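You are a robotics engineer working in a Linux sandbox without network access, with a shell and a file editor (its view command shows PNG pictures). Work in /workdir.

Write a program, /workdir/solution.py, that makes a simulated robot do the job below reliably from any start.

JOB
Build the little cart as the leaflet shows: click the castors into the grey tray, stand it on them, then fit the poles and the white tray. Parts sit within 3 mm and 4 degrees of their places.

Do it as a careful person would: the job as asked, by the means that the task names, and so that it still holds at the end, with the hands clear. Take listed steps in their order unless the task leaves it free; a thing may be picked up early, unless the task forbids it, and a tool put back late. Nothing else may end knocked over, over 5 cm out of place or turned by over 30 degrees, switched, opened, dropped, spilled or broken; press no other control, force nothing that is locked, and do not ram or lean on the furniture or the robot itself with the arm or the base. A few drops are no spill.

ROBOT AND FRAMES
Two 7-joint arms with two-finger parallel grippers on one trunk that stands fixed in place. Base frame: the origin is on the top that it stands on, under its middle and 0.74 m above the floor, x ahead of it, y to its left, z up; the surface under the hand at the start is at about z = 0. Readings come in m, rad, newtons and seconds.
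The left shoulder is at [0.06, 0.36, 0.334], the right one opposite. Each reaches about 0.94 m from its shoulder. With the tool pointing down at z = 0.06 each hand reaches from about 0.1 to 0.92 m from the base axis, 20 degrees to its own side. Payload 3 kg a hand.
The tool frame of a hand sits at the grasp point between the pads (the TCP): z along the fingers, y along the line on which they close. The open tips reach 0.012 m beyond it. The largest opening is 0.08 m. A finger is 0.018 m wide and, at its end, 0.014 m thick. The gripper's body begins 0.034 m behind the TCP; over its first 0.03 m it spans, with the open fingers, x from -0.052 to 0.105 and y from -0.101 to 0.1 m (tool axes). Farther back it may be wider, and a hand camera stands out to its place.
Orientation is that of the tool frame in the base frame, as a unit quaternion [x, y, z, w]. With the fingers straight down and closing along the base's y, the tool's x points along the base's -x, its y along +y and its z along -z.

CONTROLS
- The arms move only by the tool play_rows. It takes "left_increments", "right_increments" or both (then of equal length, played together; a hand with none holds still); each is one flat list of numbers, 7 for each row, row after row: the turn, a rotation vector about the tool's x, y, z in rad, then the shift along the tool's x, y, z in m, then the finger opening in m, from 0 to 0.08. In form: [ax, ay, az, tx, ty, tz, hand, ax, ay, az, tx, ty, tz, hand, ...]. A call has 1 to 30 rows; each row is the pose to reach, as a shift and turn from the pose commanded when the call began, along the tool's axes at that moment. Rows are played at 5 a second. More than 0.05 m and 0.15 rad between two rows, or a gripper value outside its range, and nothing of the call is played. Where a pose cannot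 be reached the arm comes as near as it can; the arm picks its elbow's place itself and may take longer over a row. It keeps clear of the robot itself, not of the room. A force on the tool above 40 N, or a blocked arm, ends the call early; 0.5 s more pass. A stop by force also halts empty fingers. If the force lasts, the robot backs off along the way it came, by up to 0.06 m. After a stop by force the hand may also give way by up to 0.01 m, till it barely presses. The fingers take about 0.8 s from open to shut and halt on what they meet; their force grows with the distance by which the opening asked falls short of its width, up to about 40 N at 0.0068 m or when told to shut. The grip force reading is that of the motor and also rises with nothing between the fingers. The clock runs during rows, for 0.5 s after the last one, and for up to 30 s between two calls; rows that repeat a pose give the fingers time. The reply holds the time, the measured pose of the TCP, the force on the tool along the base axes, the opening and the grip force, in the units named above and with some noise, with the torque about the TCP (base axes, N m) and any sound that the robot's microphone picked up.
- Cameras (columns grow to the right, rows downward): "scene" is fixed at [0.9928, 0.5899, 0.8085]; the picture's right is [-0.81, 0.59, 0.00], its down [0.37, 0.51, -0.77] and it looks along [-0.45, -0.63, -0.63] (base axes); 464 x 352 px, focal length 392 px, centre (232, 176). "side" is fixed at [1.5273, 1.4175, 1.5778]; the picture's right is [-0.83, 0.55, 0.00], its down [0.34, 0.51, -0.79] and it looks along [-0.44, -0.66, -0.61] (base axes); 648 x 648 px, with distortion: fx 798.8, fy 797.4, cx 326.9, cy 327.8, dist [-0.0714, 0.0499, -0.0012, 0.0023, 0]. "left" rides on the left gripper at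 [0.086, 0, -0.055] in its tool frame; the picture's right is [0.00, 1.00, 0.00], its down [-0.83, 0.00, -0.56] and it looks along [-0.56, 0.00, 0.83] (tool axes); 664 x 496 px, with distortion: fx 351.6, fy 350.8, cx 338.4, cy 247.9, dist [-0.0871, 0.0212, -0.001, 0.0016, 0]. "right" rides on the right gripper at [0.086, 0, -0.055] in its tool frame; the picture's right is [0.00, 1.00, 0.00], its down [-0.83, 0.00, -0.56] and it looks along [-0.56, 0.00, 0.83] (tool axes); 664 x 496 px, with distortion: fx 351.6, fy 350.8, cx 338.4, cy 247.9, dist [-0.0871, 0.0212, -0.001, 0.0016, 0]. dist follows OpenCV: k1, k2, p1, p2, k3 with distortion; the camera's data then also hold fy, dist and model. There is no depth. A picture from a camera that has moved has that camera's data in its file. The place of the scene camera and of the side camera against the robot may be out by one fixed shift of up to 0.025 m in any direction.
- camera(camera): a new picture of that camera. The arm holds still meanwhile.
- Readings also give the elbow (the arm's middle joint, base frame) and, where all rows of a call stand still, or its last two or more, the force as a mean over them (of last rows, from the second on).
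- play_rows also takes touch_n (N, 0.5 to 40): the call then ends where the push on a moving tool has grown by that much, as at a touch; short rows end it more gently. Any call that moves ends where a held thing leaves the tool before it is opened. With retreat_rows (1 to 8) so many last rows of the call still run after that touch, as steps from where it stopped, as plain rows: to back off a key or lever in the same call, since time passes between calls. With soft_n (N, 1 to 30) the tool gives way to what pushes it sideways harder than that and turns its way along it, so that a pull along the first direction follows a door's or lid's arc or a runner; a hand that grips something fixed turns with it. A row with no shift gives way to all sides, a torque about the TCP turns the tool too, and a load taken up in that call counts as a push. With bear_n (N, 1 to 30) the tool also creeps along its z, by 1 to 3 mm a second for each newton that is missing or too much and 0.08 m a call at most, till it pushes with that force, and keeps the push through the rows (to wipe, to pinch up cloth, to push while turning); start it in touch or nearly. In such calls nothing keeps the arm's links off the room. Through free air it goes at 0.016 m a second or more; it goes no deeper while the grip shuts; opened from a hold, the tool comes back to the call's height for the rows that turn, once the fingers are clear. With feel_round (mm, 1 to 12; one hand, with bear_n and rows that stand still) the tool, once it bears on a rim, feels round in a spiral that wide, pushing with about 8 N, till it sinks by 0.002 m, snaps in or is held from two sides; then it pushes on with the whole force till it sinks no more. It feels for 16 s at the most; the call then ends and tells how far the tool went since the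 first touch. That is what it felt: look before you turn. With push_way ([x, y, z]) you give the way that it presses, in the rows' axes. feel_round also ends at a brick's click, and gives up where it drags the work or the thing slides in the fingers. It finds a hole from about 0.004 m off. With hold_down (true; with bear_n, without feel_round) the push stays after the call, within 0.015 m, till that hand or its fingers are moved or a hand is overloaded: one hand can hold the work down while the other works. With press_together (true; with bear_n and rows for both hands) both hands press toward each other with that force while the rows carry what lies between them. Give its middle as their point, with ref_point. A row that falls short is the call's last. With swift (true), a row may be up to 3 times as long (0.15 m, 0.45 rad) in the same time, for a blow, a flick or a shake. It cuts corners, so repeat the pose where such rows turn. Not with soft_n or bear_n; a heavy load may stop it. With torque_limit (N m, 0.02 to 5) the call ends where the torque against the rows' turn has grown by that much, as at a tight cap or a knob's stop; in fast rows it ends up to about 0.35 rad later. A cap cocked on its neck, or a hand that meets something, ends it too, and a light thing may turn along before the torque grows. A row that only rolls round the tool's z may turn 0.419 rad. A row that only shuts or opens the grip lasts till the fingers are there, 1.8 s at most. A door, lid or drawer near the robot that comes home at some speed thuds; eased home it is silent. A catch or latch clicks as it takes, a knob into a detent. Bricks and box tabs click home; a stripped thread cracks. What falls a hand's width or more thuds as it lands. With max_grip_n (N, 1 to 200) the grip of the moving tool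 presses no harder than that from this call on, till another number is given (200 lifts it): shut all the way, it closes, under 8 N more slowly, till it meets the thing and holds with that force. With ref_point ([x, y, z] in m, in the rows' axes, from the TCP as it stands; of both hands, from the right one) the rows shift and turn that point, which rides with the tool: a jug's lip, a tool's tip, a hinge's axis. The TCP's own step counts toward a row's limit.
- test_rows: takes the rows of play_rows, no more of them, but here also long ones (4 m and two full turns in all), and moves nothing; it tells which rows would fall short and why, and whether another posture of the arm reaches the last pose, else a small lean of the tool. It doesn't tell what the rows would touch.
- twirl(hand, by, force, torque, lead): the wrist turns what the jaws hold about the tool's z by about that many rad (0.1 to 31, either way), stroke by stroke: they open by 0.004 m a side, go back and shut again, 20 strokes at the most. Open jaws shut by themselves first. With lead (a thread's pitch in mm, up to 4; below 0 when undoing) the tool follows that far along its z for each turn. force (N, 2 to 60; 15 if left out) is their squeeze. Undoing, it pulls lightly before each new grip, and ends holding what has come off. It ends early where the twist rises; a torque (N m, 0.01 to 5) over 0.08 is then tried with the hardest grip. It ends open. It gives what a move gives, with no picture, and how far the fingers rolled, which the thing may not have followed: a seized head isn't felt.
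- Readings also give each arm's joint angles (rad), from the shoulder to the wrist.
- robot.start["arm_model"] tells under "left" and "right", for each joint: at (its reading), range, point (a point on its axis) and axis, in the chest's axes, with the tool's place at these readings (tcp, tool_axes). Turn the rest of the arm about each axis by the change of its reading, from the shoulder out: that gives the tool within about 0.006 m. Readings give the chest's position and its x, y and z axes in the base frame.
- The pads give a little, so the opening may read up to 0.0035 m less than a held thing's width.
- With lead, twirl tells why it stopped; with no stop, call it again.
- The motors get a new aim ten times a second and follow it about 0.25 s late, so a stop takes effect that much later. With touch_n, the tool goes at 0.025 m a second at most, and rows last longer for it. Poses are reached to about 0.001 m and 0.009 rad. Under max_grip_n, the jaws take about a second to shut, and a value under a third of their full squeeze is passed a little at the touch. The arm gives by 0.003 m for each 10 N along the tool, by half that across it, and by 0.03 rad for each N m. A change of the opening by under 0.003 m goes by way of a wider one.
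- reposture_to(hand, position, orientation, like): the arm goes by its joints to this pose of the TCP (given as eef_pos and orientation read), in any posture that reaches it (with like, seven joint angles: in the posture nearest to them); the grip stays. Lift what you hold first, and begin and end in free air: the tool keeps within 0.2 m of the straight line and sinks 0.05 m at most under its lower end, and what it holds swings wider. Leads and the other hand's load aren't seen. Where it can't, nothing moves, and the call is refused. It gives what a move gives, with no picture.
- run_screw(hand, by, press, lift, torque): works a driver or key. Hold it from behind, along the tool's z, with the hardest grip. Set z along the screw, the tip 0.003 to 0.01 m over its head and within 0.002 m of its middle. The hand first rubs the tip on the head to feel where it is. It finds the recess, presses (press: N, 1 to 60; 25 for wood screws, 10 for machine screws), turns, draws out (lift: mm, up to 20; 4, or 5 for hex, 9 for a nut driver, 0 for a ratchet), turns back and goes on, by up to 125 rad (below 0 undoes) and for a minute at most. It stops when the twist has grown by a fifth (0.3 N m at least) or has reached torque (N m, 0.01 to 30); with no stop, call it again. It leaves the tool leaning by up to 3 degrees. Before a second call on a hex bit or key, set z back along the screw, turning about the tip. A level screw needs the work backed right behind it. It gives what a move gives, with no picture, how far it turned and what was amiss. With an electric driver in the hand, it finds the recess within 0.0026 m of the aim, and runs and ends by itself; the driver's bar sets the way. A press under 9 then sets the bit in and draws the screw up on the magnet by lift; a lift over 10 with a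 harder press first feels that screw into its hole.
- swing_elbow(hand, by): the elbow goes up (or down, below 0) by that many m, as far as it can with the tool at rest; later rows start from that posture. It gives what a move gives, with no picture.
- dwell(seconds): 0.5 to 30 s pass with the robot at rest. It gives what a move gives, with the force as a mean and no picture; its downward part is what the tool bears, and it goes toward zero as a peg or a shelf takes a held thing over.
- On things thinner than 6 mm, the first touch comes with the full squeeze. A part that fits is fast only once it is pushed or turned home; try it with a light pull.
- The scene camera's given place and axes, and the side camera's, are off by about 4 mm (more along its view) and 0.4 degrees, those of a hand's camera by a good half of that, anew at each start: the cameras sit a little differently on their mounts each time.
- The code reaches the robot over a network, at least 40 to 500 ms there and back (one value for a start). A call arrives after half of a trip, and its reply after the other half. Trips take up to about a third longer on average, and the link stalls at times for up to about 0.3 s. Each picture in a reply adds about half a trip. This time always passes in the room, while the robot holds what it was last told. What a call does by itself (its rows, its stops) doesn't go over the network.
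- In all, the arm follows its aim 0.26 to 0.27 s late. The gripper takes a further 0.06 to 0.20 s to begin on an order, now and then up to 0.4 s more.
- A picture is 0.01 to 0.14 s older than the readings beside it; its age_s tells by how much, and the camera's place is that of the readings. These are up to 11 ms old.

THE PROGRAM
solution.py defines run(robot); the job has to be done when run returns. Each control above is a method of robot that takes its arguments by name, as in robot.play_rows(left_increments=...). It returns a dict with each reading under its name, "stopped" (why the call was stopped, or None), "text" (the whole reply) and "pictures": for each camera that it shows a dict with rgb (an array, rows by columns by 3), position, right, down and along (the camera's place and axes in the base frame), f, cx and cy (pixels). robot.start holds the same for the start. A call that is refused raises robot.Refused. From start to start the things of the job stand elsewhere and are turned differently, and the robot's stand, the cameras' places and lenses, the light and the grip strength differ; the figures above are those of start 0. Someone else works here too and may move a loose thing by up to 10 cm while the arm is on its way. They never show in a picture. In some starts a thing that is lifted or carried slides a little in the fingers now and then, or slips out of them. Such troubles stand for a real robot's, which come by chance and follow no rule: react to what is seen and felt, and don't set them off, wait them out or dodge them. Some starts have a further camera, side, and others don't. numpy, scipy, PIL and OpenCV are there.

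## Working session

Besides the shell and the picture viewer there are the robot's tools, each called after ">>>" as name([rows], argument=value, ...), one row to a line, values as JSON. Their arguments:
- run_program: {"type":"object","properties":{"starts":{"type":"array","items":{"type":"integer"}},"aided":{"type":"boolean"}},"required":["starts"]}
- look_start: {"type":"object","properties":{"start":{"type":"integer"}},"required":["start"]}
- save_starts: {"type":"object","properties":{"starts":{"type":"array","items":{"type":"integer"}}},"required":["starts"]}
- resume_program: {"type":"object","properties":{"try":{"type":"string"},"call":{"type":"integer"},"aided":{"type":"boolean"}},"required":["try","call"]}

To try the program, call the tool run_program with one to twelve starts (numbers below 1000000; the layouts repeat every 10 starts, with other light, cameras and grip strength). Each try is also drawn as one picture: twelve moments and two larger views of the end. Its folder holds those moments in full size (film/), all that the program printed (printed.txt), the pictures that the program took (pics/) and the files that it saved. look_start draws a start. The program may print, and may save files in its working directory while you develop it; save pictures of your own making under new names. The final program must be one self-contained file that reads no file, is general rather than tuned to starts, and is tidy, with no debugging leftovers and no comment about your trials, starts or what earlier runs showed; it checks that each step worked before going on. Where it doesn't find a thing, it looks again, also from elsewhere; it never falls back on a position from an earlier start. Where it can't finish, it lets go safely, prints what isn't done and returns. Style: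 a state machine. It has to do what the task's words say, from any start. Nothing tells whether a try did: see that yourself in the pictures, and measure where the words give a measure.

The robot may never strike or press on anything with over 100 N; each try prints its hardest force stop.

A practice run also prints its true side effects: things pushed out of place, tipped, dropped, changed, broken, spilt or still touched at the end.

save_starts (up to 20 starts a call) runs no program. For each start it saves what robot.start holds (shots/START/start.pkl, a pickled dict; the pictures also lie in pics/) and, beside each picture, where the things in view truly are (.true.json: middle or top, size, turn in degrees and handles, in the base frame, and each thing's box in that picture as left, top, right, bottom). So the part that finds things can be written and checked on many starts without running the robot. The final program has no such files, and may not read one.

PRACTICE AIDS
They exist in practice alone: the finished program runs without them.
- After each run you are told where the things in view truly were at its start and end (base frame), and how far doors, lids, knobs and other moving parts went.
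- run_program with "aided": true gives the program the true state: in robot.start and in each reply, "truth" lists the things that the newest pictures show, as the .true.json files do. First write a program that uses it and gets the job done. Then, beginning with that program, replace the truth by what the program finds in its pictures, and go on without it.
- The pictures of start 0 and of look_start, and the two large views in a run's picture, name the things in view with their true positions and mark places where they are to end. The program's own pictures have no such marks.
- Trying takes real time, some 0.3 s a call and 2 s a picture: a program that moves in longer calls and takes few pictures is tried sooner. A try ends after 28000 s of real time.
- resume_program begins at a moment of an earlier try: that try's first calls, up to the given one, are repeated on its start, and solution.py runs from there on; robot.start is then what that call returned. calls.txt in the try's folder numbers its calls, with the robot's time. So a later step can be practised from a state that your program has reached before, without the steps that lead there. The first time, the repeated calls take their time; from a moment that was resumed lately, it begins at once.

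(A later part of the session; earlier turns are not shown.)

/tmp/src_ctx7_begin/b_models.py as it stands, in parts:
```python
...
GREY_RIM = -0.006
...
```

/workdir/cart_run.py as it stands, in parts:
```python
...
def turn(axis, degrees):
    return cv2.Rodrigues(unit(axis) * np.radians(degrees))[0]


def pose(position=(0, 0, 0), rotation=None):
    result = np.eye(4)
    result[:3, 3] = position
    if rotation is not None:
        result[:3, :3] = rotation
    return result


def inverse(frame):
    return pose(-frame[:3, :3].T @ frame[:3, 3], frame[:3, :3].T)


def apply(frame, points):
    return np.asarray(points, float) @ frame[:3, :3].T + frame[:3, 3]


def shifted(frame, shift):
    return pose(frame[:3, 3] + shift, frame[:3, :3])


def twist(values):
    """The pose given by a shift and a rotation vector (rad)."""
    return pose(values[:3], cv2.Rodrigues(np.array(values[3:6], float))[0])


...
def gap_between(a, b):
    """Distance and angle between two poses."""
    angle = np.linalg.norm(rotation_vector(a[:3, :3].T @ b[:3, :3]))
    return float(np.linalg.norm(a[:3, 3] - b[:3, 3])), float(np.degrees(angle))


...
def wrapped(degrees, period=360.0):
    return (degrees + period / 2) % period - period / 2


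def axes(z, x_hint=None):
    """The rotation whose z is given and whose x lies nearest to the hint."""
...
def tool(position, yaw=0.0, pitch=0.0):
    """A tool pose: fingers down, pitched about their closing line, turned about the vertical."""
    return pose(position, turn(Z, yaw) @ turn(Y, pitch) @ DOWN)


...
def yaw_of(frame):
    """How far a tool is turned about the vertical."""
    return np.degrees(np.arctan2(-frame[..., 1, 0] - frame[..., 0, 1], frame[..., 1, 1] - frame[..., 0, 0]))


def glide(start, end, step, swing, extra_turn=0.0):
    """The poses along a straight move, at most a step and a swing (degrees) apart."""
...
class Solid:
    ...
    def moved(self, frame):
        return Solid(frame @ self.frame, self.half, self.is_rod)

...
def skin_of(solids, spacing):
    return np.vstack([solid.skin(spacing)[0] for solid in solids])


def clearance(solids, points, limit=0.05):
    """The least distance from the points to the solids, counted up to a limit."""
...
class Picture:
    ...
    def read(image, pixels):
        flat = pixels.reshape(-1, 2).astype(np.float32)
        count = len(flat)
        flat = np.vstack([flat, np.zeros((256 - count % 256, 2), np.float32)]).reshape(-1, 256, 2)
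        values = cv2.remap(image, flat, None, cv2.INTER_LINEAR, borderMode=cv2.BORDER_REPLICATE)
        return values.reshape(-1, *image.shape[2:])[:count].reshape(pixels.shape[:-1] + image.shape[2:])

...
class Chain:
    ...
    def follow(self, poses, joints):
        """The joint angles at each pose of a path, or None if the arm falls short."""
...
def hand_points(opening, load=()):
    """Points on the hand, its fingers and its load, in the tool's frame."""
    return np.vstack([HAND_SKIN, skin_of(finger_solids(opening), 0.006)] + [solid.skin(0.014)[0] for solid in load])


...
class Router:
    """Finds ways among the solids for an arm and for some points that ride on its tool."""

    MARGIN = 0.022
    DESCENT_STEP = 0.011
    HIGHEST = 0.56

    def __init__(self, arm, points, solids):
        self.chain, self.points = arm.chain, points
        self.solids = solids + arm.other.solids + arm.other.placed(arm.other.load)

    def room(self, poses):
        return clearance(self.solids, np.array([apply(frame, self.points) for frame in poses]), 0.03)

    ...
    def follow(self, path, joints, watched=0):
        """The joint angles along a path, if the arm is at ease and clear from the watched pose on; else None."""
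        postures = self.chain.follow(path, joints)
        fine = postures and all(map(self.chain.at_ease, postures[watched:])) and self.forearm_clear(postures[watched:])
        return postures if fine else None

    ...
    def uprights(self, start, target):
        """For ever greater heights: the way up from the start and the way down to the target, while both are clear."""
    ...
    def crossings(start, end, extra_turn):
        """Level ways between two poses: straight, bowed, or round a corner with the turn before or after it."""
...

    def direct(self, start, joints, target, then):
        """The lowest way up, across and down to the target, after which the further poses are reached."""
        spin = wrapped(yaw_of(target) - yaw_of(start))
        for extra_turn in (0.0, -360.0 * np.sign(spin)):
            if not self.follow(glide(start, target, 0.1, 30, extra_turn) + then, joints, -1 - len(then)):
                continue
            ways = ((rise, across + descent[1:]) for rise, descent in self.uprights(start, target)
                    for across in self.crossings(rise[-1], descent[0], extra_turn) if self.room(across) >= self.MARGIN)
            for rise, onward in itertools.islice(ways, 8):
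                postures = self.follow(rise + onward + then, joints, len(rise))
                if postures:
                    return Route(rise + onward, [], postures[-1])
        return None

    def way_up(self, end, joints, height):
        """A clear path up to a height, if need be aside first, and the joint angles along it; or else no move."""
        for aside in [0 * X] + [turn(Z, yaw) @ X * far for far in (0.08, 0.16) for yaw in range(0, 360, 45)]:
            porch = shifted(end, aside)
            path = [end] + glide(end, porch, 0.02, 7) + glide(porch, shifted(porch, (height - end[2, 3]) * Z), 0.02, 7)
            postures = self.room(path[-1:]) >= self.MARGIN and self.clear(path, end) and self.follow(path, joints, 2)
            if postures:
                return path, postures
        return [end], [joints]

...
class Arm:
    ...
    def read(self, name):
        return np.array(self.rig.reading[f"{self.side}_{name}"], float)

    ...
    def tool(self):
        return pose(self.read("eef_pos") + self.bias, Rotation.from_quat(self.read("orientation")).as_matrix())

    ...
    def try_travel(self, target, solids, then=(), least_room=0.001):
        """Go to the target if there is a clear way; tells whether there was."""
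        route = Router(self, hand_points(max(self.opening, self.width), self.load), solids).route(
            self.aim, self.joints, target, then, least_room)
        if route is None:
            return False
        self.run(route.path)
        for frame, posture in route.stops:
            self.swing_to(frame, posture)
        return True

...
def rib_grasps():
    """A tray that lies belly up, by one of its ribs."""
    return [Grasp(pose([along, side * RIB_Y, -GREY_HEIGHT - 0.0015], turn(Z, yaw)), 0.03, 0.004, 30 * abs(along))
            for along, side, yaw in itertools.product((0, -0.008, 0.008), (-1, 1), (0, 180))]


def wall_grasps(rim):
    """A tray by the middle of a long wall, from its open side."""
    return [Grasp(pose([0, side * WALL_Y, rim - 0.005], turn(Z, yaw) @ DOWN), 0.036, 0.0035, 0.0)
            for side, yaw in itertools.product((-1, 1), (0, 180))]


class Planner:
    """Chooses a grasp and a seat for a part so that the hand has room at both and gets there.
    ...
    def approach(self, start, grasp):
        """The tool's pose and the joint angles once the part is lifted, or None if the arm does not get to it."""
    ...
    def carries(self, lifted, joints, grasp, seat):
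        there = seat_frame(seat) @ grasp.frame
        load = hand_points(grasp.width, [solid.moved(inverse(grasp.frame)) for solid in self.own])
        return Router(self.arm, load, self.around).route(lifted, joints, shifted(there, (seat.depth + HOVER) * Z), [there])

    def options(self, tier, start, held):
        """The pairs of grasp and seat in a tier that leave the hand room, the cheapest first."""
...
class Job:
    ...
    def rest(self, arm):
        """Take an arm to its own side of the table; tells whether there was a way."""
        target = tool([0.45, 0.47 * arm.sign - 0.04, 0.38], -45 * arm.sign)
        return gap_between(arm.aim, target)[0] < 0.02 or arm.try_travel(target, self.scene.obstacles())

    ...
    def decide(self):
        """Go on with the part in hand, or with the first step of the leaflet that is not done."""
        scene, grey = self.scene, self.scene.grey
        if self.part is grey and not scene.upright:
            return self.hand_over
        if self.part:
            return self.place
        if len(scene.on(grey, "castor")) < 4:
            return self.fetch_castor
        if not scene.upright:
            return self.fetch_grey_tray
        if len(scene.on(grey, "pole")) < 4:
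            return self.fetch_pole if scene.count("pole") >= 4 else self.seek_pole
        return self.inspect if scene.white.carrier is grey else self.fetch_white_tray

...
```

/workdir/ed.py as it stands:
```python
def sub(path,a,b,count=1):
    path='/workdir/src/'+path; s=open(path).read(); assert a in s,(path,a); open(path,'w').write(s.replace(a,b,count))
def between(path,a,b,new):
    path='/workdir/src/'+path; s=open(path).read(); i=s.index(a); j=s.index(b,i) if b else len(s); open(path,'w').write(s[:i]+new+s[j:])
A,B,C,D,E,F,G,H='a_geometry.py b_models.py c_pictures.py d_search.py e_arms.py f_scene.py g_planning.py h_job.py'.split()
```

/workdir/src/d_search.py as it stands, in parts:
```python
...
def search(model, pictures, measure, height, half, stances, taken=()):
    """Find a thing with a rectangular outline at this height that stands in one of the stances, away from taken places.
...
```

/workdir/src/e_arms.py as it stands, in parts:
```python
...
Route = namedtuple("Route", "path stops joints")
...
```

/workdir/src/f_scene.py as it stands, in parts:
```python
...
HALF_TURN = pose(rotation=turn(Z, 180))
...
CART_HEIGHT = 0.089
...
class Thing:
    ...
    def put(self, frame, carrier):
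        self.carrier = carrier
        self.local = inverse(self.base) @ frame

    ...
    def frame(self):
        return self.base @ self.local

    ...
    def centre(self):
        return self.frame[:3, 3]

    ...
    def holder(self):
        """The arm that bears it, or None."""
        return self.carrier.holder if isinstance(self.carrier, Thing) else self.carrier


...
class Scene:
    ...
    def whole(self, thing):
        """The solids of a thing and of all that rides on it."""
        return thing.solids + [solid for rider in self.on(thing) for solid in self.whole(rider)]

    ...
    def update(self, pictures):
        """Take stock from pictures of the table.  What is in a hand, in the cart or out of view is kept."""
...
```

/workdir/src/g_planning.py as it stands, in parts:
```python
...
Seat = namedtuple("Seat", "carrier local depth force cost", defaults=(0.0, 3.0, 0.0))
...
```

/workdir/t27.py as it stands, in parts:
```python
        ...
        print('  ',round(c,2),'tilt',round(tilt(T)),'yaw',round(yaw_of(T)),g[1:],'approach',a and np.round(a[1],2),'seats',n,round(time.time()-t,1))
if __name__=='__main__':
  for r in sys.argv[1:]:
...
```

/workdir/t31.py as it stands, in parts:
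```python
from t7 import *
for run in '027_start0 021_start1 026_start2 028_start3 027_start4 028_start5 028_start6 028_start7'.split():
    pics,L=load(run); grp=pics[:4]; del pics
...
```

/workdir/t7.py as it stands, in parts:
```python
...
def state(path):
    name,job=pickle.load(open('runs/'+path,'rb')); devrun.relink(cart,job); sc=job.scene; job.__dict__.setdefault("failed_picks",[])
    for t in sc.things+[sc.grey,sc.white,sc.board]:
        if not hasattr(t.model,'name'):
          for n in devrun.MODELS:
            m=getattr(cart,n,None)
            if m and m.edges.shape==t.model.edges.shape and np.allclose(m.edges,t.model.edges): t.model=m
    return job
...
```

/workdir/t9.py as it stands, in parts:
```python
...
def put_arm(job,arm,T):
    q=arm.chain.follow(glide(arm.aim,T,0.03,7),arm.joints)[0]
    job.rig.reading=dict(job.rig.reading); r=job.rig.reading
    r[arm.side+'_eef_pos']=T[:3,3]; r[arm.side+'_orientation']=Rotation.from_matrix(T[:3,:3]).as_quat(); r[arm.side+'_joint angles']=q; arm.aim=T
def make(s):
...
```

```bash
cd /workdir && sed -n 167,200p runs/029_start9/trace.txt | cut -c1-260; echo; sed -n 136,175p runs/029_start11/trace.txt | cut -c1-240; cat devrig.py | head -60
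```

```text
== place call 399 pic 74 t 947 real 1277 cpu 219
new seat [ 0.48  -0.09   0.089]
    hold 1 0.38 [ 0.2 -0.1  1. ] 1.5
    hold 4 0.56 [ 4.1 -0.7 22.4] 2.6
    hold 36 0.56 [ 4.1 -0.7 22.4] 2.6
place: it does not show how the grey tray lies in the fingers
== recover call 413 pic 76 t 976 real 1353 cpu 231
== survey call 413 pic 76 t 976 real 1353 cpu 231
    fit board pic78 [0.93] moved 0.5 0.1 -> [ 510.49 -402.74    0.08] yaw 0.05 z [-0.0025 -0.0002  1.    ]
    things boa@-[ 510. -403.    0.] gre@le whi@-[513. 248.  40.] cas@gr cas@gr cas@gr cas@gr pol@bo pol@bo pol@bo unk@bo str@-[ 424. -138.   21.] str@-[ 408. -209.   20.] str@-[ 568. -198.   21.]
== place call 420 pic 79 t 1007 real 1406 cpu 234
place: there is no way to put the grey tray anywhere
== recover call 421 pic 79 t 1014 real 1416 cpu 234
== set_down call 421 pic 79 t 1014 real 1416 cpu 234
set_down: there is no place to put the grey tray down
== recover call 421 pic 79 t 1014 real 1416 cpu 234
== set_down call 421 pic 79 t 1014 real 1416 cpu 234
set_down: there is no place to put the grey tray down
== recover call 421 pic 79 t 1014 real 1417 cpu 234
== set_down call 421 pic 79 t 1014 real 1417 cpu 234
set_down: there is no place to put the grey tray down
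== recover call 421 pic 79 t 1014 real 1417 cpu 234
== set_down call 421 pic 79 t 1014 real 1417 cpu 234
set_down: there is no place to put the grey tray down
== recover call 421 pic 79 t 1014 real 1417 cpu 235
== set_down call 421 pic 79 t 1014 real 1417 cpu 235
set_down: there is no place to put the grey tray down
== recover call 421 pic 79 t 1014 real 1417 cpu 235
== set_down call 421 pic 79 t 1014 real 1417 cpu 235
set_down: there is no place to put the grey tray down
== recover call 421 pic 79 t 1014 real 1417 cpu 235
== set_down call 421 pic 79 t 1014 real 1417 cpu 235
set_down: there is no place to put the grey tray down
== finish call 421 pic 79 t 1014 real 1417 cpu 235

    hold 1 0.41 [-9.6 -0.1  2.5] 1.5
    hold 4 0.77 [-16.4  -0.4  12.5] 6.9
    fit board pic82 [0.98] moved 0.7 0.1 -> [ 509.93 -402.2     1.69] yaw -0.33 z [-0.0001  0.0001  1.    ]
== place call 319 pic 83 t 830 real 1145 cpu 295
    hold 1 0.71 [-0.9 -0.2  1.1] 0.4
    hold 4 0.71 [-0.9 -0.2  1.1] 0.4
    hold 36 0.71 [-0.9 -0.2  1.1] 0.4
    fit board pic84 [0.73] moved 0.9 0.0 -> [ 509.48 -401.45    1.68] yaw -0.33 z [-0.0007 -0.0001  1.    ]
  miss [ 0.6 -0.8 16. ]
  [327] play_ r 856.3 {'touch_n': 5.0} stopped in row 10 (right hand): the force on the tool changed by as mu [0.6259, -0.3307, 0.0521] F [-0.1, 0.2, 1.4] [0.03, 0.06, 0.02] g 0.0355 
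  high 0.1 False [-0.1  0.2  1.4]
== fetch_castor call 329 pic 85 t 859 real 1182 cpu 304
plan right castor [ 0.6247 -0.3521  0.0533] tilts 0 0 0.0 [0.4111 0.0318 0.0685]
    fit castor pic85 [0.78] moved 1.6 2.1 -> [ 625.23 -350.97   54.3 ] yaw -90.97 z [-0.0037 -0.0354 -0.9994]
    fit castor pic86 [0.94] moved 1.2 0.8 -> [ 625.54 -351.44   53.2 ] yaw -91.00 z [-0.0029 -0.0497 -0.9988]
== place call 338 pic 87 t 880 real 1199 cpu 305
    hold 1 0.94 [ 0.2 -0.  -0.4] 1.1
    fit grey tray pic87 [0.83] moved 2.3 0.3 -> [499.16 -92.67   1.34] yaw 89.79 z [-0.0027  0.0007 -1.    ]
  miss [-1.  -0.7 15.8]
  [343] play_ r 890.7 {'touch_n': 10.0} stopped in row 10 (right hand): the force on the tool changed by as mu [0.4109, 0.0311, 0.0642] F [-0.2, 0.0, 1.5] [0.09, -0.17, -0.02] g 0.0358 ['heard: snap']
  high 0.7 True [-0.2  0.   1.5]
== fetch_castor call 345 pic 88 t 894 real 1215 cpu 306
fetch_castor: no further castor is found
== recover call 345 pic 88 t 894 real 1215 cpu 306
== survey call 345 pic 88 t 894 real 1215 cpu 306
    fit board pic91 [0.78] moved 1.0 0.0 -> [ 509.64 -402.3     1.19] yaw -0.29 z [-0.0005  0.0002  1.    ]
    fit grey tray pic91 [0.84] moved 3.4 0.5 -> [498.53 -89.61   0.1 ] yaw 90.25 z [-0.0029  0.0005 -1.    ]
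    fit white tray pic91 [0.92] moved 0.2 0.0 -> [496.11 305.17  40.54] yaw -44.41 z [ 0.0019 -0.0013  1.    ]
    things boa@-[ 510. -402.    1.] gre@-[499. -90.   0.] whi@-[496. 305.  41.] cas@gr cas@gr cas@gr pol@bo pol@bo pol@bo pol@bo
== fetch_castor call 356 pic 92 t 921 real 1250 cpu 312
fetch_castor: no further castor is found
== recover call 356 pic 92 t 921 real 1250 cpu 312
== survey call 356 pic 92 t 921 real 1250 cpu 312
    fit board pic95 [0.76] moved 0.3 0.1 -> [ 509.55 -402.61    1.18] yaw -0.22 z [-0.0003  0.0001  1.    ]
    fit grey tray pic95 [0.82] moved 1.1 0.1 -> [498.93 -89.77  -0.86] yaw 90.17 z [-0.003  -0.0001 -1.    ]
    fit white tray pic95 [0.87] moved 0.5 0.0 -> [496.45 305.53  40.37] yaw -44.37 z [ 0.002  -0.0013  1.    ]
    things boa@-[ 510. -403.    1.] gre@-[499. -90.  -1.] whi@-[496. 306.  40.] cas@gr cas@gr cas@gr pol@bo pol@bo pol@bo pol@bo
== fetch_castor call 369 pic 96 t 949 real 1283 cpu 317
fetch_castor: no further castor is found
== recover call 369 pic 96 t 949 real 1283 cpu 317
"""dev wrapper: logs pictures, prints calls"""
import sys,os,pickle,time,atexit
sys.path.insert(0,'/workdir')
import numpy as np
np.set_printoptions(precision=4,suppress=True,linewidth=200)
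class Spy:
    def __init__(s,robot,verbose=True,start=None):
        s._r=robot; s.Refused=robot.Refused; s.start=dict(robot.start); s.verbose=verbose; s.tag=''; s.n=0
        s.first=start
        s.rd=robot.start; s.f=open('log.pks','wb'); s.truth=robot.start.get('truth'); s.calls=0
    def camera(s,camera):
        r=s._r.camera(camera=camera); s.truth=r.get('truth'); s.calls+=1
        pickle.dump(dict(rd={k:v for k,v in s.rd.items() if k not in('pictures','arm_model')},pic=r['pictures'][camera],cam=camera,tag=s.tag,truth=r.get('truth'),call=s.calls),s.f); s.f.flush(); s.n+=1
        return r
    def __getattr__(s,name):
        def call(**kw):
            r=getattr(s._r,name)(**kw); s.calls+=1
            if name=='test_rows': return r
            s.rd=r
            h=kw.get('hand') or ('left' if 'left_increments' in kw else 'right')
            extra=[l for l in r['text'].split('\n') if not l.startswith(('left','right','chest','t:','stops so far'))]
            opts={k:v for k,v in kw.items() if 'increments' not in k and k not in('hand','position','orientation','like')}
            if s.verbose or r['stopped'] or extra:
                print(f'  [{s.calls}]',name[:5],h[0],r['t'],opts or '',(r['stopped'] or '')[:70],r[h+'_eef_pos'],'F',r[h+'_wrist_force'],r[h+'_torque'],'g',r[h+'_grip_width'],[e[:150] for e in extra if e!=r['stopped']] or '')
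            return r
        return call
    def tell(s,name):
        r=s.camera('scene'); out=[t for t in r['truth'] if name in t['name']]
        for t in out: print('   T',t['name'],t['centre'],t['yaw'],t['tilt'],t['foot_top_z'])
        return out
def resumed(robot,path,verbose=True):
    import cart
    st=pickle.load(open(path,'rb')); spy=Spy(robot,verbose); spy.start=st['start']; rig=cart.Rig(spy)
    rig.call('dwell',seconds=0.5)
    for a,l in zip((rig.left,rig.right),st['lens']):
        a.lens=l; a.aim=a.tool; a.opening=0 if a.read('finger_force')>5 else min(0.08,a.width)
    return spy,rig,st
def cam(pos,yaw,pitch):
    import cart
    T=cart.tool([0,0,0],yaw,pitch); return cart.shifted(T,np.array(pos)-T[:3,:3]@cart.CAMERA_AT)
def desc(T): return f"{np.round(T[:3,3]*1000,2)} yaw {np.degrees(np.arctan2(T[1,0],T[0,0])):.2f} z {np.round(T[:3,2],4)}"
```

View /workdir/runs/029_start9/film.png

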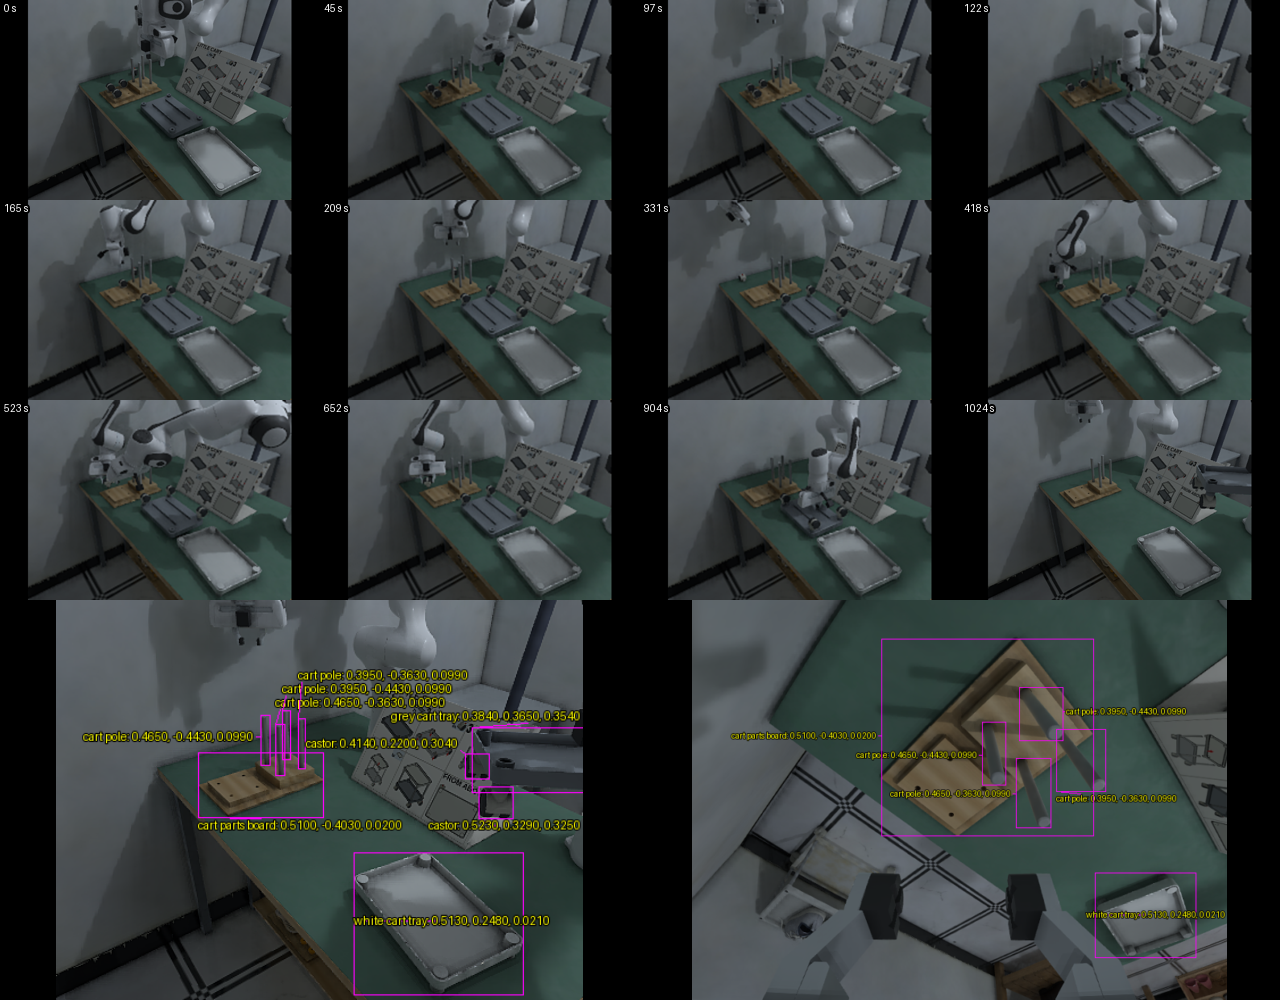

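```bash
cd /workdir && rm -rf /tmp/src_ctx8_begin && cp -r src /tmp/src_ctx8_begin && grep -c "is not where it was" runs/02[5-9]*/trace.txt | grep -v ":0"; grep -h "is not where it was" runs/02[5-9]*/trace.txt | sort | uniq -c; cat > sim.py <<'EOF'
"""kinematic stand-in for the robot, for planning tests"""
from t7 import *
import re
class Fake:
    class Refused(Exception): pass
    def __init__(s,job):
        s.job=job; s.log=[]; rig=job.rig; rig.robot=s
        for a in (rig.left,rig.right):
            T=a.tool; a.bias=np.zeros(3); s.set(a,T,a.joints,a.width); a.aim=T
    def set(s,a,T,q,w):
        rd=dict(s.job.rig.reading); h=a.side
        rd.update({h+'_eef_pos':T[:3,3].tolist(),h+'_orientation':Rotation.from_matrix(T[:3,:3]).as_quat().tolist(),h+'_joint angles':list(q),h+'_grip_width':w,'stopped':None,'text':''}); s.job.rig.reading=rd; return rd
    def play_rows(s,**k):
        h='left' if 'left_increments' in k else 'right'; a=getattr(s.job,h); rows=np.reshape(k[h+'_increments'],(-1,7))
        P=[a.aim@twist(np.r_[r[3:6],r[:3]]) for r in rows]
        for p,q in zip([a.aim]+P,P):
            d,an=gap_between(p,q); assert d<0.05 and an<8.6,(d,an)
        Q=a.chain.follow(P,a.joints)
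        if Q is None: print('   FELL SHORT'); Q=[a.joints]*len(P)
        s.log+=[(h,'row',p,q) for p,q in zip(P,Q)]
        return s.set(a,P[-1],Q[-1],rows[-1,6] if rows[-1,6]>0 else (s.job.grasp.width if s.job.grasp else 0.01))
    def reposture_to(s,hand,position,orientation,like):
        a=getattr(s.job,hand); T=pose(position,Rotation.from_quat(orientation).as_matrix()); s.log.append((hand,'swing',T,np.array(like)))
        return s.set(a,T,like,a.width)
RUNS={0:'027_start0',1:'029_start11',2:'026_start2',3:'029_start13',4:'027_start4',5:'029_start15',6:'029_start16',7:'028_start7',8:'029_start8',9:'029_start9'}
def layout(k,first='fetch_castor'):
    tr=open(f'runs/{RUNS[k]}/trace.txt').read()
    job=state(f"{RUNS[k]}/state{re.search('== '+first+r' call (\d+)',tr).group(1)}.pkl"); job.fake=Fake(job); job.scene.unknown=[]
    for s in job.scene.on(None,'stray'):
        for m in re.finditer(r'^stray \[(.*?)\] \[(.*?)\] \[(.*?)\] (.*)',tr,re.M):
            a,c,z=(np.array(m.group(i).split(),float) for i in (1,2,3))
            if np.linalg.norm(a-s.centre)<0.02:
                s.kind,s.model='castor',CASTOR; s.put(pose(c,axes(z,-Z if z[2]>-0.3 else Z)),None); break
    return job
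def summary(job,n0,part):
    L=[l for l in job.fake.log[n0:] if l[0]==part.holder.side]; loc=part.local
    pts=apply(inverse(part.frame),skin_of(job.scene.whole(part),0.02))
    low=[apply(l[2]@loc,pts)[:,2].min() for l in L]; c=np.array([(l[2]@loc)[:3,3] for l in L])
    return f"rows {len(L)} swings {sum(l[1]=='swing' for l in L)} bottom mean {np.mean(low):.3f} max {max(low):.3f} maxx {c[:,0].max():.2f} q {np.round(L[-1][3],1)}"
EOF
cat > t32.py <<'EOF'
from sim import *
for k in range(10):
    job=layout(k); print(k,[(np.round(t.centre,3),np.round(t.frame[:3,2],2)) for t in job.scene.on(None,'castor')],len(job.scene.on(None,'stray')),'leaflet',np.round(apply(job.scene.leaflet.frame,[0.1,0,-0.15]),3),round(job.scene.leaflet.half[1],2),'table',CELLS[job.scene.table>0].min(0),CELLS[job.scene.table>0].max(0))
EOF
python t32.py
```

```text
runs/025_start7/trace.txt:1
runs/029_start11/trace.txt:1
      1 fetch_pole: the pole is not where it was
      1 place: the board is not where it was
0 [(array([ 0.558, -0.526,  0.02 ]), array([ 0.88, -0.47,  0.09]))] 0 leaflet [ 0.28  -0.066  0.   ] 0.22 table [ 0.188 -0.686] [0.724 0.514]
1 [(array([ 0.327, -0.521,  0.022]), array([-0.99,  0.12,  0.06])), (array([ 0.708, -0.194,  0.021]), array([0.11, 0.97, 0.21]))] 0 leaflet [ 0.276 -0.072  0.   ] 0.22 table [ 0.188 -0.69 ] [0.724 0.51 ]
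2 [] 0 leaflet [0.286 0.003 0.   ] 0.22 table [ 0.188 -0.69 ] [0.724 0.51 ]
3 [(array([ 0.334, -0.359,  0.022]), array([-0.7 ,  0.09, -0.71])), (array([ 0.542, -0.609,  0.02 ]), array([ 0.56, -0.83,  0.08]))] 0 leaflet [ 0.268 -0.073  0.   ] 0.22 table [ 0.184 -0.69 ] [0.72 0.51]
4 [] 0 leaflet [ 0.309 -0.007  0.   ] 0.22 table [ 0.184 -0.686] [0.724 0.506]
5 [(array([ 0.446, -0.5  ,  0.032]), array([-0.03, -0.46, -0.89])), (array([ 0.694, -0.416,  0.02 ]), array([-0.01, -0.99,  0.1 ]))] 0 leaflet [ 0.29  -0.091  0.   ] 0.23 table [ 0.184 -0.69 ] [0.72  0.506]
6 [(array([ 0.372, -0.61 ,  0.02 ]), array([-0.73, -0.68,  0.07]))] 0 leaflet [ 0.278 -0.043  0.   ] 0.22 table [ 0.192 -0.686] [0.724 0.51 ]
7 [(array([ 0.58 , -0.333,  0.021]), array([-0.97,  0.13,  0.19])), (array([ 0.449, -0.549,  0.031]), array([-0.06, -0.47, -0.88]))] 0 leaflet [ 0.292 -0.025  0.   ] 0.23 table [ 0.192 -0.742] [0.72  0.458]
8 [(array([ 0.551, -0.549,  0.019]), array([ 0.87, -0.48,  0.1 ]))] 0 leaflet [0.319 0.026 0.   ] 0.23 table [ 0.188 -0.686] [0.72 0.51]
9 [(array([ 0.373, -0.593,  0.02 ]), array([-0.73, -0.65,  0.21]))] 0 leaflet [ 0.295 -0.065  0.   ] 0.23 table [ 0.188 -0.694] [0.724 0.506]
```

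```bash
cd /workdir && python - <<'EOF'
from ed import *
sub(E,'''    """Finds ways among the solids for an arm and for some points that ride on its tool."""
''','''    """Finds ways among the solids for an arm and for some points that ride on its tool.

    A load is carried as low as it can be, and is not swung out toward the table's edge.
    """
''')
sub(E,'''    def __init__(self, arm, points, solids):
        self.chain, self.points = arm.chain, points
''','''    def __init__(self, arm, points, solids, loaded=False):
        self.chain, self.points, self.loaded = arm.chain, points, loaded
''')
between(E,'    def direct(self','    def way_up','''    def sagging(self, start, across, target):
        """The way from the start to the target that hangs as far under a level crossing as there is room."""
        def room_below(frame):
            most = frame[2, 3] - min(start[2, 3], target[2, 3])
            return next((drop for drop in np.arange(0, most, 0.015)
                         if self.room([shifted(frame, -(drop + 0.015) * Z)]) < self.MARGIN), most)

        drops = np.array([room_below(frame) for frame in across])
        drops = np.minimum(drops, np.minimum(np.r_[drops[1:], across[-1][2, 3] - target[2, 3]],
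                                             np.r_[across[0][2, 3] - start[2, 3], drops[:-1]]))
        drops = np.maximum(np.minimum.accumulate(drops), np.minimum.accumulate(drops[::-1])[::-1])
        way = [start] + [shifted(frame, -drop * Z) for frame, drop in zip(across, drops)]
        path = [frame for a, b in zip(way, way[1:]) for frame in glide(a, b, 0.04, 7)]
        return path + glide(way[-1], target, self.DESCENT_STEP, 7)

    def ways(self, start, target, extra_turn):
        """Clear paths up, across and down to the target, the lowest first."""
        farthest = max(start[0, 3], target[0, 3]) + 0.05 if self.loaded else np.inf
        for rise, descent in self.uprights(start, target):
            for across in self.crossings(rise[-1], descent[0], extra_turn):
                if max(frame[0, 3] for frame in across) < farthest and self.room(across) >= self.MARGIN:
                    if self.loaded:
                        yield self.sagging(start, rise[-1:] + across, target), 1
                    yield rise + across + descent[1:], len(rise)

    def direct(self, start, joints, target, then):
        """The first of these paths that the arm can follow, and after which the further poses are reached."""
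        spin = wrapped(yaw_of(target) - yaw_of(start))
        for extra_turn in (0.0, -360.0 * np.sign(spin)):
            if self.follow(glide(start, target, 0.1, 30, extra_turn) + then, joints, -1 - len(then)):
                for path, watched in itertools.islice(self.ways(start, target, extra_turn), 10):
                    postures = self.follow(path + then, joints, watched)
                    if postures:
                        return Route(path, [], postures[-1])
        return None

''')
sub(E,'''        route = Router(self, hand_points(max(self.opening, self.width), self.load), solids).route(
            self.aim, self.joints, target, then, least_room)
''','''        router = Router(self, hand_points(max(self.opening, self.width), self.load), solids, bool(self.load))
        route = router.route(self.aim, self.joints, target, then, least_room)
''')
sub(G,"Router(self.arm, load, self.around).route(lifted","Router(self.arm, load, self.around, True).route(lifted")
EOF
cat > t33.py <<'EOF'
from sim import *
import copy
def trial(job0,giver,frame,verbose=False):
    job=job0; sc=job.scene; grey=sc.grey; G=getattr(job,giver); K=G.other
    saved=dict(job.rig.reading); aims=(G.aim,K.aim); f0=grey.frame; res=None
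    try:
        pl=Planner(sc,G,grey,rib_grasps(),[[Seat(None,frame@t) for t in (pose(),HALF_TURN)]],95,[]); best=None
        for grasp,seat in pl.options(0,grey.frame,None):
            if grasp.cost>0: continue
            a=pl.approach(grey.frame,grasp)
            if not a: continue
            T=seat.local@grasp.frame; load=hand_points(grasp.width,[s.moved(inverse(grasp.frame)) for s in pl.own])
            r=Router(G,load,pl.around,True).direct(a[0],a[1],T,[])
            if not r: continue
            job.fake.set(G,T,r.joints,0.004); G.aim=T; grey.put(seat.local,None); res=res or 'g'
            for g in sorted(wall_grasps(GREY_RIM),key=lambda g:-(grey.frame@g.frame)[2,3]):
                U=grey.frame@g.frame
                if U[2,3]<grey.centre[2]-0.02: continue
                p2=Planner(sc,K,grey,[g],[],95,[])
                ra=Router(K,hand_points(g.opening),p2.around+sc.whole(grey)).route(K.aim,K.joints,U@pose(-0.12*Z),[U])
                if not ra or clearance(G.solids,apply(U,hand_points(g.opening)))<0.005: continue
                res='gt'; job.fake.set(G,aims[0],saved[giver+'_joint angles'],0.08); G.aim=aims[0]
                load=hand_points(g.width,[s.moved(inverse(g.frame)) for s in p2.own])
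                for yaw in (0,180,90,270):
                    P=pose([0.49,-0.08,CART_HEIGHT+0.025],turn(Z,yaw))@g.frame
                    r2=Router(K,load,p2.around,True).direct(U,ra.joints,P,[])
                    if r2: return f'OK({yaw},{len(ra.stops)}) '+(f'{np.round(r.joints,1)} {np.round(ra.joints,1)} {np.round(r2.joints,1)} rows {len(r.path)} {len(r2.path)}' if verbose else '')
                job.fake.set(G,T,r.joints,0.004); G.aim=T
            job.rig.reading=saved; G.aim=aims[0]; grey.put(f0,None)
        return res or '-'
    finally:
        job.rig.reading=saved; G.aim,K.aim=aims; grey.put(f0,None)
if __name__=='__main__':
  job=layout(int(sys.argv[1]),'fetch_grey_tray')
  for a in (job.right,job.left): job.rest(a)
  giver=sys.argv[2]
  for name,roll in (('end',90),('side',0)):
    for yaw in (-30,0,30):
      for y in (-0.08,0.02):
        out=[]
        for z in ((0.18,0.22,0.26,0.3) if roll else (0.15,0.18,0.22,0.26)):
            R=turn(Z,yaw+(180 if giver=='left' else 0))@turn(X,-90)@turn(Z,roll)
            out.append(f"{z}: {trial(job,giver,pose([0.5,y,z],R))}")
        print(giver,name,'yaw',yaw,'y',y,' '.join(out),flush=True)
EOF
(timeout 560 python t33.py 8 left > /tmp/o1 2>&1 &  sleep 2; timeout 560 python t33.py 8 right > /tmp/o2 2>&1; wait); cat /tmp/o1 /tmp/o2
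```

```text
left end yaw -30 y -0.08 0.18: g 0.22: g 0.26: OK(0,0)  0.3: OK(0,0) 
left end yaw -30 y 0.02 0.18: g 0.22: g 0.26: OK(0,0)  0.3: OK(0,0) 
left end yaw 0 y -0.08 0.18: OK(0,0)  0.22: OK(0,0)  0.26: OK(0,0)  0.3: OK(0,0) 
left end yaw 0 y 0.02 0.18: OK(0,0)  0.22: OK(0,0)  0.26: OK(0,0)  0.3: OK(0,0) 
left end yaw 30 y -0.08 0.18: - 0.22: - 0.26: - 0.3: -
left end yaw 30 y 0.02 0.18: OK(180,0)  0.22: OK(0,0)  0.26: OK(0,0)  0.3: OK(0,0) 
left side yaw -30 y -0.08 0.15: OK(0,7)  0.18: gt 0.22: OK(0,0)  0.26: OK(0,0) 
left side yaw -30 y 0.02 0.15: g 0.18: g 0.22: g 0.26: g
left side yaw 0 y -0.08 0.15: OK(0,0)  0.18: OK(0,0)  0.22: OK(0,0)  0.26: OK(0,0) 
left side yaw 0 y 0.02 0.15: OK(0,0)  0.18: OK(0,0)  0.22: OK(0,0)  0.26: OK(0,0) 
left side yaw 30 y -0.08 0.15: - 0.18: - 0.22: - 0.26: -
left side yaw 30 y 0.02 0.15: OK(180,7)  0.18: OK(180,6)  0.22: OK(180,5)  0.26: -
right end yaw -30 y -0.08 0.18: - 0.22: - 0.26: OK(180,0)  0.3: OK(180,0) 
right end yaw -30 y 0.02 0.18: - 0.22: - 0.26: - 0.3: -
right end yaw 0 y -0.08 0.18: OK(270,0)  0.22: OK(180,0)  0.26: OK(180,0)  0.3: OK(180,0) 
right end yaw 0 y 0.02 0.18: OK(270,0)  0.22: OK(270,0)  0.26: OK(180,0)  0.3: OK(180,0) 
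right end yaw 30 y -0.08 0.18: g 0.22: g 0.26: g 0.3: g
right end yaw 30 y 0.02 0.18: OK(180,8)  0.22: OK(180,7)  0.26: OK(180,6)  0.3: OK(180,5) 
right side yaw -30 y -0.08 0.15: - 0.18: OK(0,0)  0.22: OK(0,0)  0.26: OK(0,0) 
right side yaw -30 y 0.02 0.15: - 0.18: - 0.22: - 0.26: -
right side yaw 0 y -0.08 0.15: - 0.18: - 0.22: OK(0,0)  0.26: OK(0,0) 
right side yaw 0 y 0.02 0.15: OK(0,0)  0.18: OK(0,0)  0.22: OK(0,0)  0.26: OK(0,0) 
right side yaw 30 y -0.08 0.15: g 0.18: g 0.22: g 0.26: g
right side yaw 30 y 0.02 0.15: g 0.18: g 0.22: g 0.26: g
```

```bash
cd /workdir && cat > slips.py <<'EOF'
import re,sys,glob
for f in sorted(sum((glob.glob(f'runs/{p}*/trace.txt') for p in sys.argv[1:]),[])):
    kind=None; n=0; out=[]; last=None
    for l in open(f):
        if l.startswith('plan'): kind=l.split()[2][:3]; n+=1
        m=re.match(r'    hold (\d+) ([\d.]+) \[(.*?)\] ([\d.]+)',l)
        if m: last=m; continue
        if last:
            v=[float(x) for x in last.group(3).split()]
            if max(map(abs,v))>3.5: out.append(f'{n}{kind}:slid{v}/{last.group(4)}')
            last=None
        if 'DROPPED' in l: out.append('(hook)')
        if re.match(r'^[a-z_]+: .*(slipped|left the tool)',l): out.append(f'{n}{kind}:DROP@'+l.split(':')[0]+''.join(re.findall(r'row (\d+)',l)))
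    print(f.split('/')[1],n,'picks',' '.join(out))
EOF
python slips.py 021 022 023 024 025 026 027 028 029
```

```text
021_start1 3 picks 
021_start2 5 picks 
021_start3 4 picks 
021_start4 4 picks 1cas:DROP@place20
021_start5 3 picks 3cas:DROP@place16
021_start6 4 picks 
022_start2 9 picks 
022_start3 4 picks 
023_start2 0 picks 
025_start2 11 picks (hook) (hook) (hook) (hook) (hook)
025_start7 19 picks (hook) (hook) 15pol:slid[-3.8, 0.5, 1.4]/0.5 (hook) (hook) (hook)
026_start2 10 picks 
026_start3 17 picks 
027_start0 14 picks 7gre:DROP@fetch_grey_tray 13whi:DROP@fetch_white_tray
027_start3 13 picks 
027_start4 12 picks 2cas:DROP@place1 3cas:DROP@place
027_start5 4 picks 3cas:DROP@place25 4cas:slid[4.5, 0.8, -0.7]/5.5
028_start3 4 picks 
028_start5 3 picks 
028_start6 3 picks 
028_start7 11 picks 
029_start11 10 picks 4cas:DROP@fetch_castor 5cas:DROP@place5 8cas:slid[-20.2, -0.1, 17.0]/1.1 8cas:DROP@place30 9cas:slid[-16.4, -0.4, 12.5]/6.9
029_start13 42 picks 3cas:DROP@fetch_castor6 36gre:DROP@hand_over9
029_start15 12 picks 
029_start16 11 picks 
029_start8 7 picks 7gre:DROP@hand_over
029_start9 9 picks 7cas:DROP@place17 9gre:slid[4.1, -0.7, 22.4]/2.6
```

```bash
cd /workdir && grep -n "^==\|^plan\|^stray\|^[a-z_]*: \|things\|leant\|thud\|hold \|high\|miss\|fit castor" runs/029_start13/trace.txt | cut -c1-190 | sed -n 20,66p
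```

```text
32:  high -0.4 True [-1.6  0.4  7.2]
33:== fetch_castor call 63 pic 20 t 156 real 207 cpu 26
34:stray [ 0.5417 -0.61    0.0205] [ 0.5422 -0.6092  0.0198] [ 0.5592 -0.8254  0.0775] 0.8386224454917505
35:stray [ 0.3277 -0.3582  0.0205] [ 0.3343 -0.3587  0.0222] [-0.6956  0.0948 -0.7122] 0.8571464709323848
36:plan right castor [ 0.3343 -0.3587  0.0222] tilts 21 21 5.0 [ 0.28   -0.55    0.0225]
37:    fit castor pic24 [0.73] moved 0.5 1.0 -> [ 334.1  -358.71   22.7 ] yaw 170.97 z [-0.7041  0.1047 -0.7023]
38:    fit castor pic25 [0.77] moved 0.5 0.7 -> [ 334.47 -358.52   22.46] yaw 170.41 z [-0.7028  0.0949 -0.705 ]
40:fetch_castor: the right arm stopped: stopped in row 6 (right hand): the held thing left the tool; the commanded pose is now the measured one
41:== recover call 80 pic 26 t 231 real 355 cpu 88
42:== survey call 81 pic 26 t 233 real 356 cpu 88
46:    things boa@-[ 509. -402.   -1.] gre@-[490. -86.   0.] whi@-[530. 265.  41.] cas@gr cas@gr pol@bo pol@bo pol@bo pol@bo str@-[ 328. -365.   21.] str@-[ 541. -609.   20.]
47:== fetch_castor call 92 pic 30 t 259 real 385 cpu 92
48:stray [ 0.5412 -0.6091  0.0205] [ 0.5421 -0.6093  0.0196] [ 0.5584 -0.8257  0.0801] 0.8258753818318003
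49:stray [ 0.3277 -0.3649  0.0205] [ 0.3334 -0.3654  0.0222] [-0.6946  0.1299 -0.7076] 0.84698199476855
50:plan right castor [ 0.3334 -0.3654  0.0222] tilts 20 21 5.0 [ 0.28   -0.49    0.0225]
51:    fit castor pic34 [0.82] moved 1.2 0.5 -> [ 334.01 -365.05   21.18] yaw 168.01 z [-0.697   0.1371 -0.7038]
52:    fit castor pic35 [0.83] moved 0.5 0.7 -> [ 333.86 -365.05   21.68] yaw 168.34 z [-0.7048  0.1403 -0.6954]
53:== place call 119 pic 36 t 342 real 481 cpu 129
54:== set_down call 125 pic 36 t 351 real 490 cpu 129
56:  miss [-0.7  1.4  5.1]
58:  high 5.1 False [-0.8 -0.2  1. ]
59:== survey call 131 pic 36 t 359 real 500 cpu 130
63:    things boa@-[ 510. -403.   -0.] gre@-[491. -86.  -0.] whi@-[531. 265.  41.] cas@gr cas@gr pol@bo pol@bo pol@bo pol@bo str@-[ 275. -488.   21.] str@-[ 542. -610.   20.]
64:== fetch_castor call 141 pic 40 t 382 real 528 cpu 134
65:stray [ 0.5417 -0.6096  0.0205] [ 0.5421 -0.6091  0.0197] [ 0.5583 -0.8259  0.0791] 0.8456428214124821
66:stray [ 0.2745 -0.4881  0.0205] [ 0.2791 -0.4883  0.0213] [-0.6882  0.0668 -0.7224] 0.7704935564599457
67:plan right castor [ 0.2791 -0.4883  0.0213] tilts 24 20 0.3 [0.4026 0.0368 0.0687]
68:    fit castor pic44 [0.87] moved 0.6 1.6 -> [ 279.36 -488.81   21.19] yaw 175.23 z [-0.7056  0.0576 -0.7063]
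69:    fit castor pic45 [0.87] moved 0.4 0.2 -> [ 279.46 -488.79   21.57] yaw 175.10 z [-0.7034  0.0593 -0.7083]
70:== place call 171 pic 46 t 451 real 610 cpu 147
71:    hold 1 0.88 [-0.1 -0.1 -0.5] 0.4
73:  miss [-0.5  0.8 17. ]
75:  high 0.3 True [ 0.1 -0.7  1. ]
76:== fetch_castor call 186 pic 47 t 474 real 648 cpu 149
77:plan right castor [ 0.5421 -0.6091  0.0197] tilts 5 5 0.3 [ 0.64   -0.55    0.0225]
78:    fit castor pic47 [0.92] moved 0.9 1.2 -> [ 542.77 -609.72   19.57] yaw -61.90 z [ 0.5544 -0.8301  0.06  ]
79:== place call 207 pic 48 t 529 real 715 cpu 175
80:== set_down call 215 pic 48 t 544 real 731 cpu 176
81:  miss [0.1 0.5 4.3]
83:  high -3.2 False [ 0.1 -0.2  0.2]
84:== survey call 221 pic 48 t 553 real 739 cpu 176
88:    things boa@-[ 510. -402.    0.] gre@-[491. -86.   0.] whi@-[531. 265.  41.] cas@gr cas@gr cas@gr pol@bo pol@bo pol@bo pol@bo str@-[ 635. -547.   20.]
89:== fetch_castor call 232 pic 52 t 579 real 766 cpu 182
90:stray [ 0.6346 -0.5469  0.0205] [ 0.6398 -0.5488  0.019 ] [-0.9973 -0.0059  0.0728] 0.7782685126435569
91:plan right castor [ 0.6398 -0.5488  0.019 ] tilts 44 50 0.3 [ 0.6196 -0.4509  0.0515]
92:    fit castor pic54 [0.83] moved 0.4 0.2 -> [ 639.53 -548.85   19.27] yaw -175.07 z [-0.9976 -0.0053  0.069 ]
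93:    fit castor pic55 [0.69, 0.7] moved 0.2 0.8 -> [ 639.57 -549.02   19.14] yaw -174.54 z [-0.9966 -0.0037  0.0822]
```

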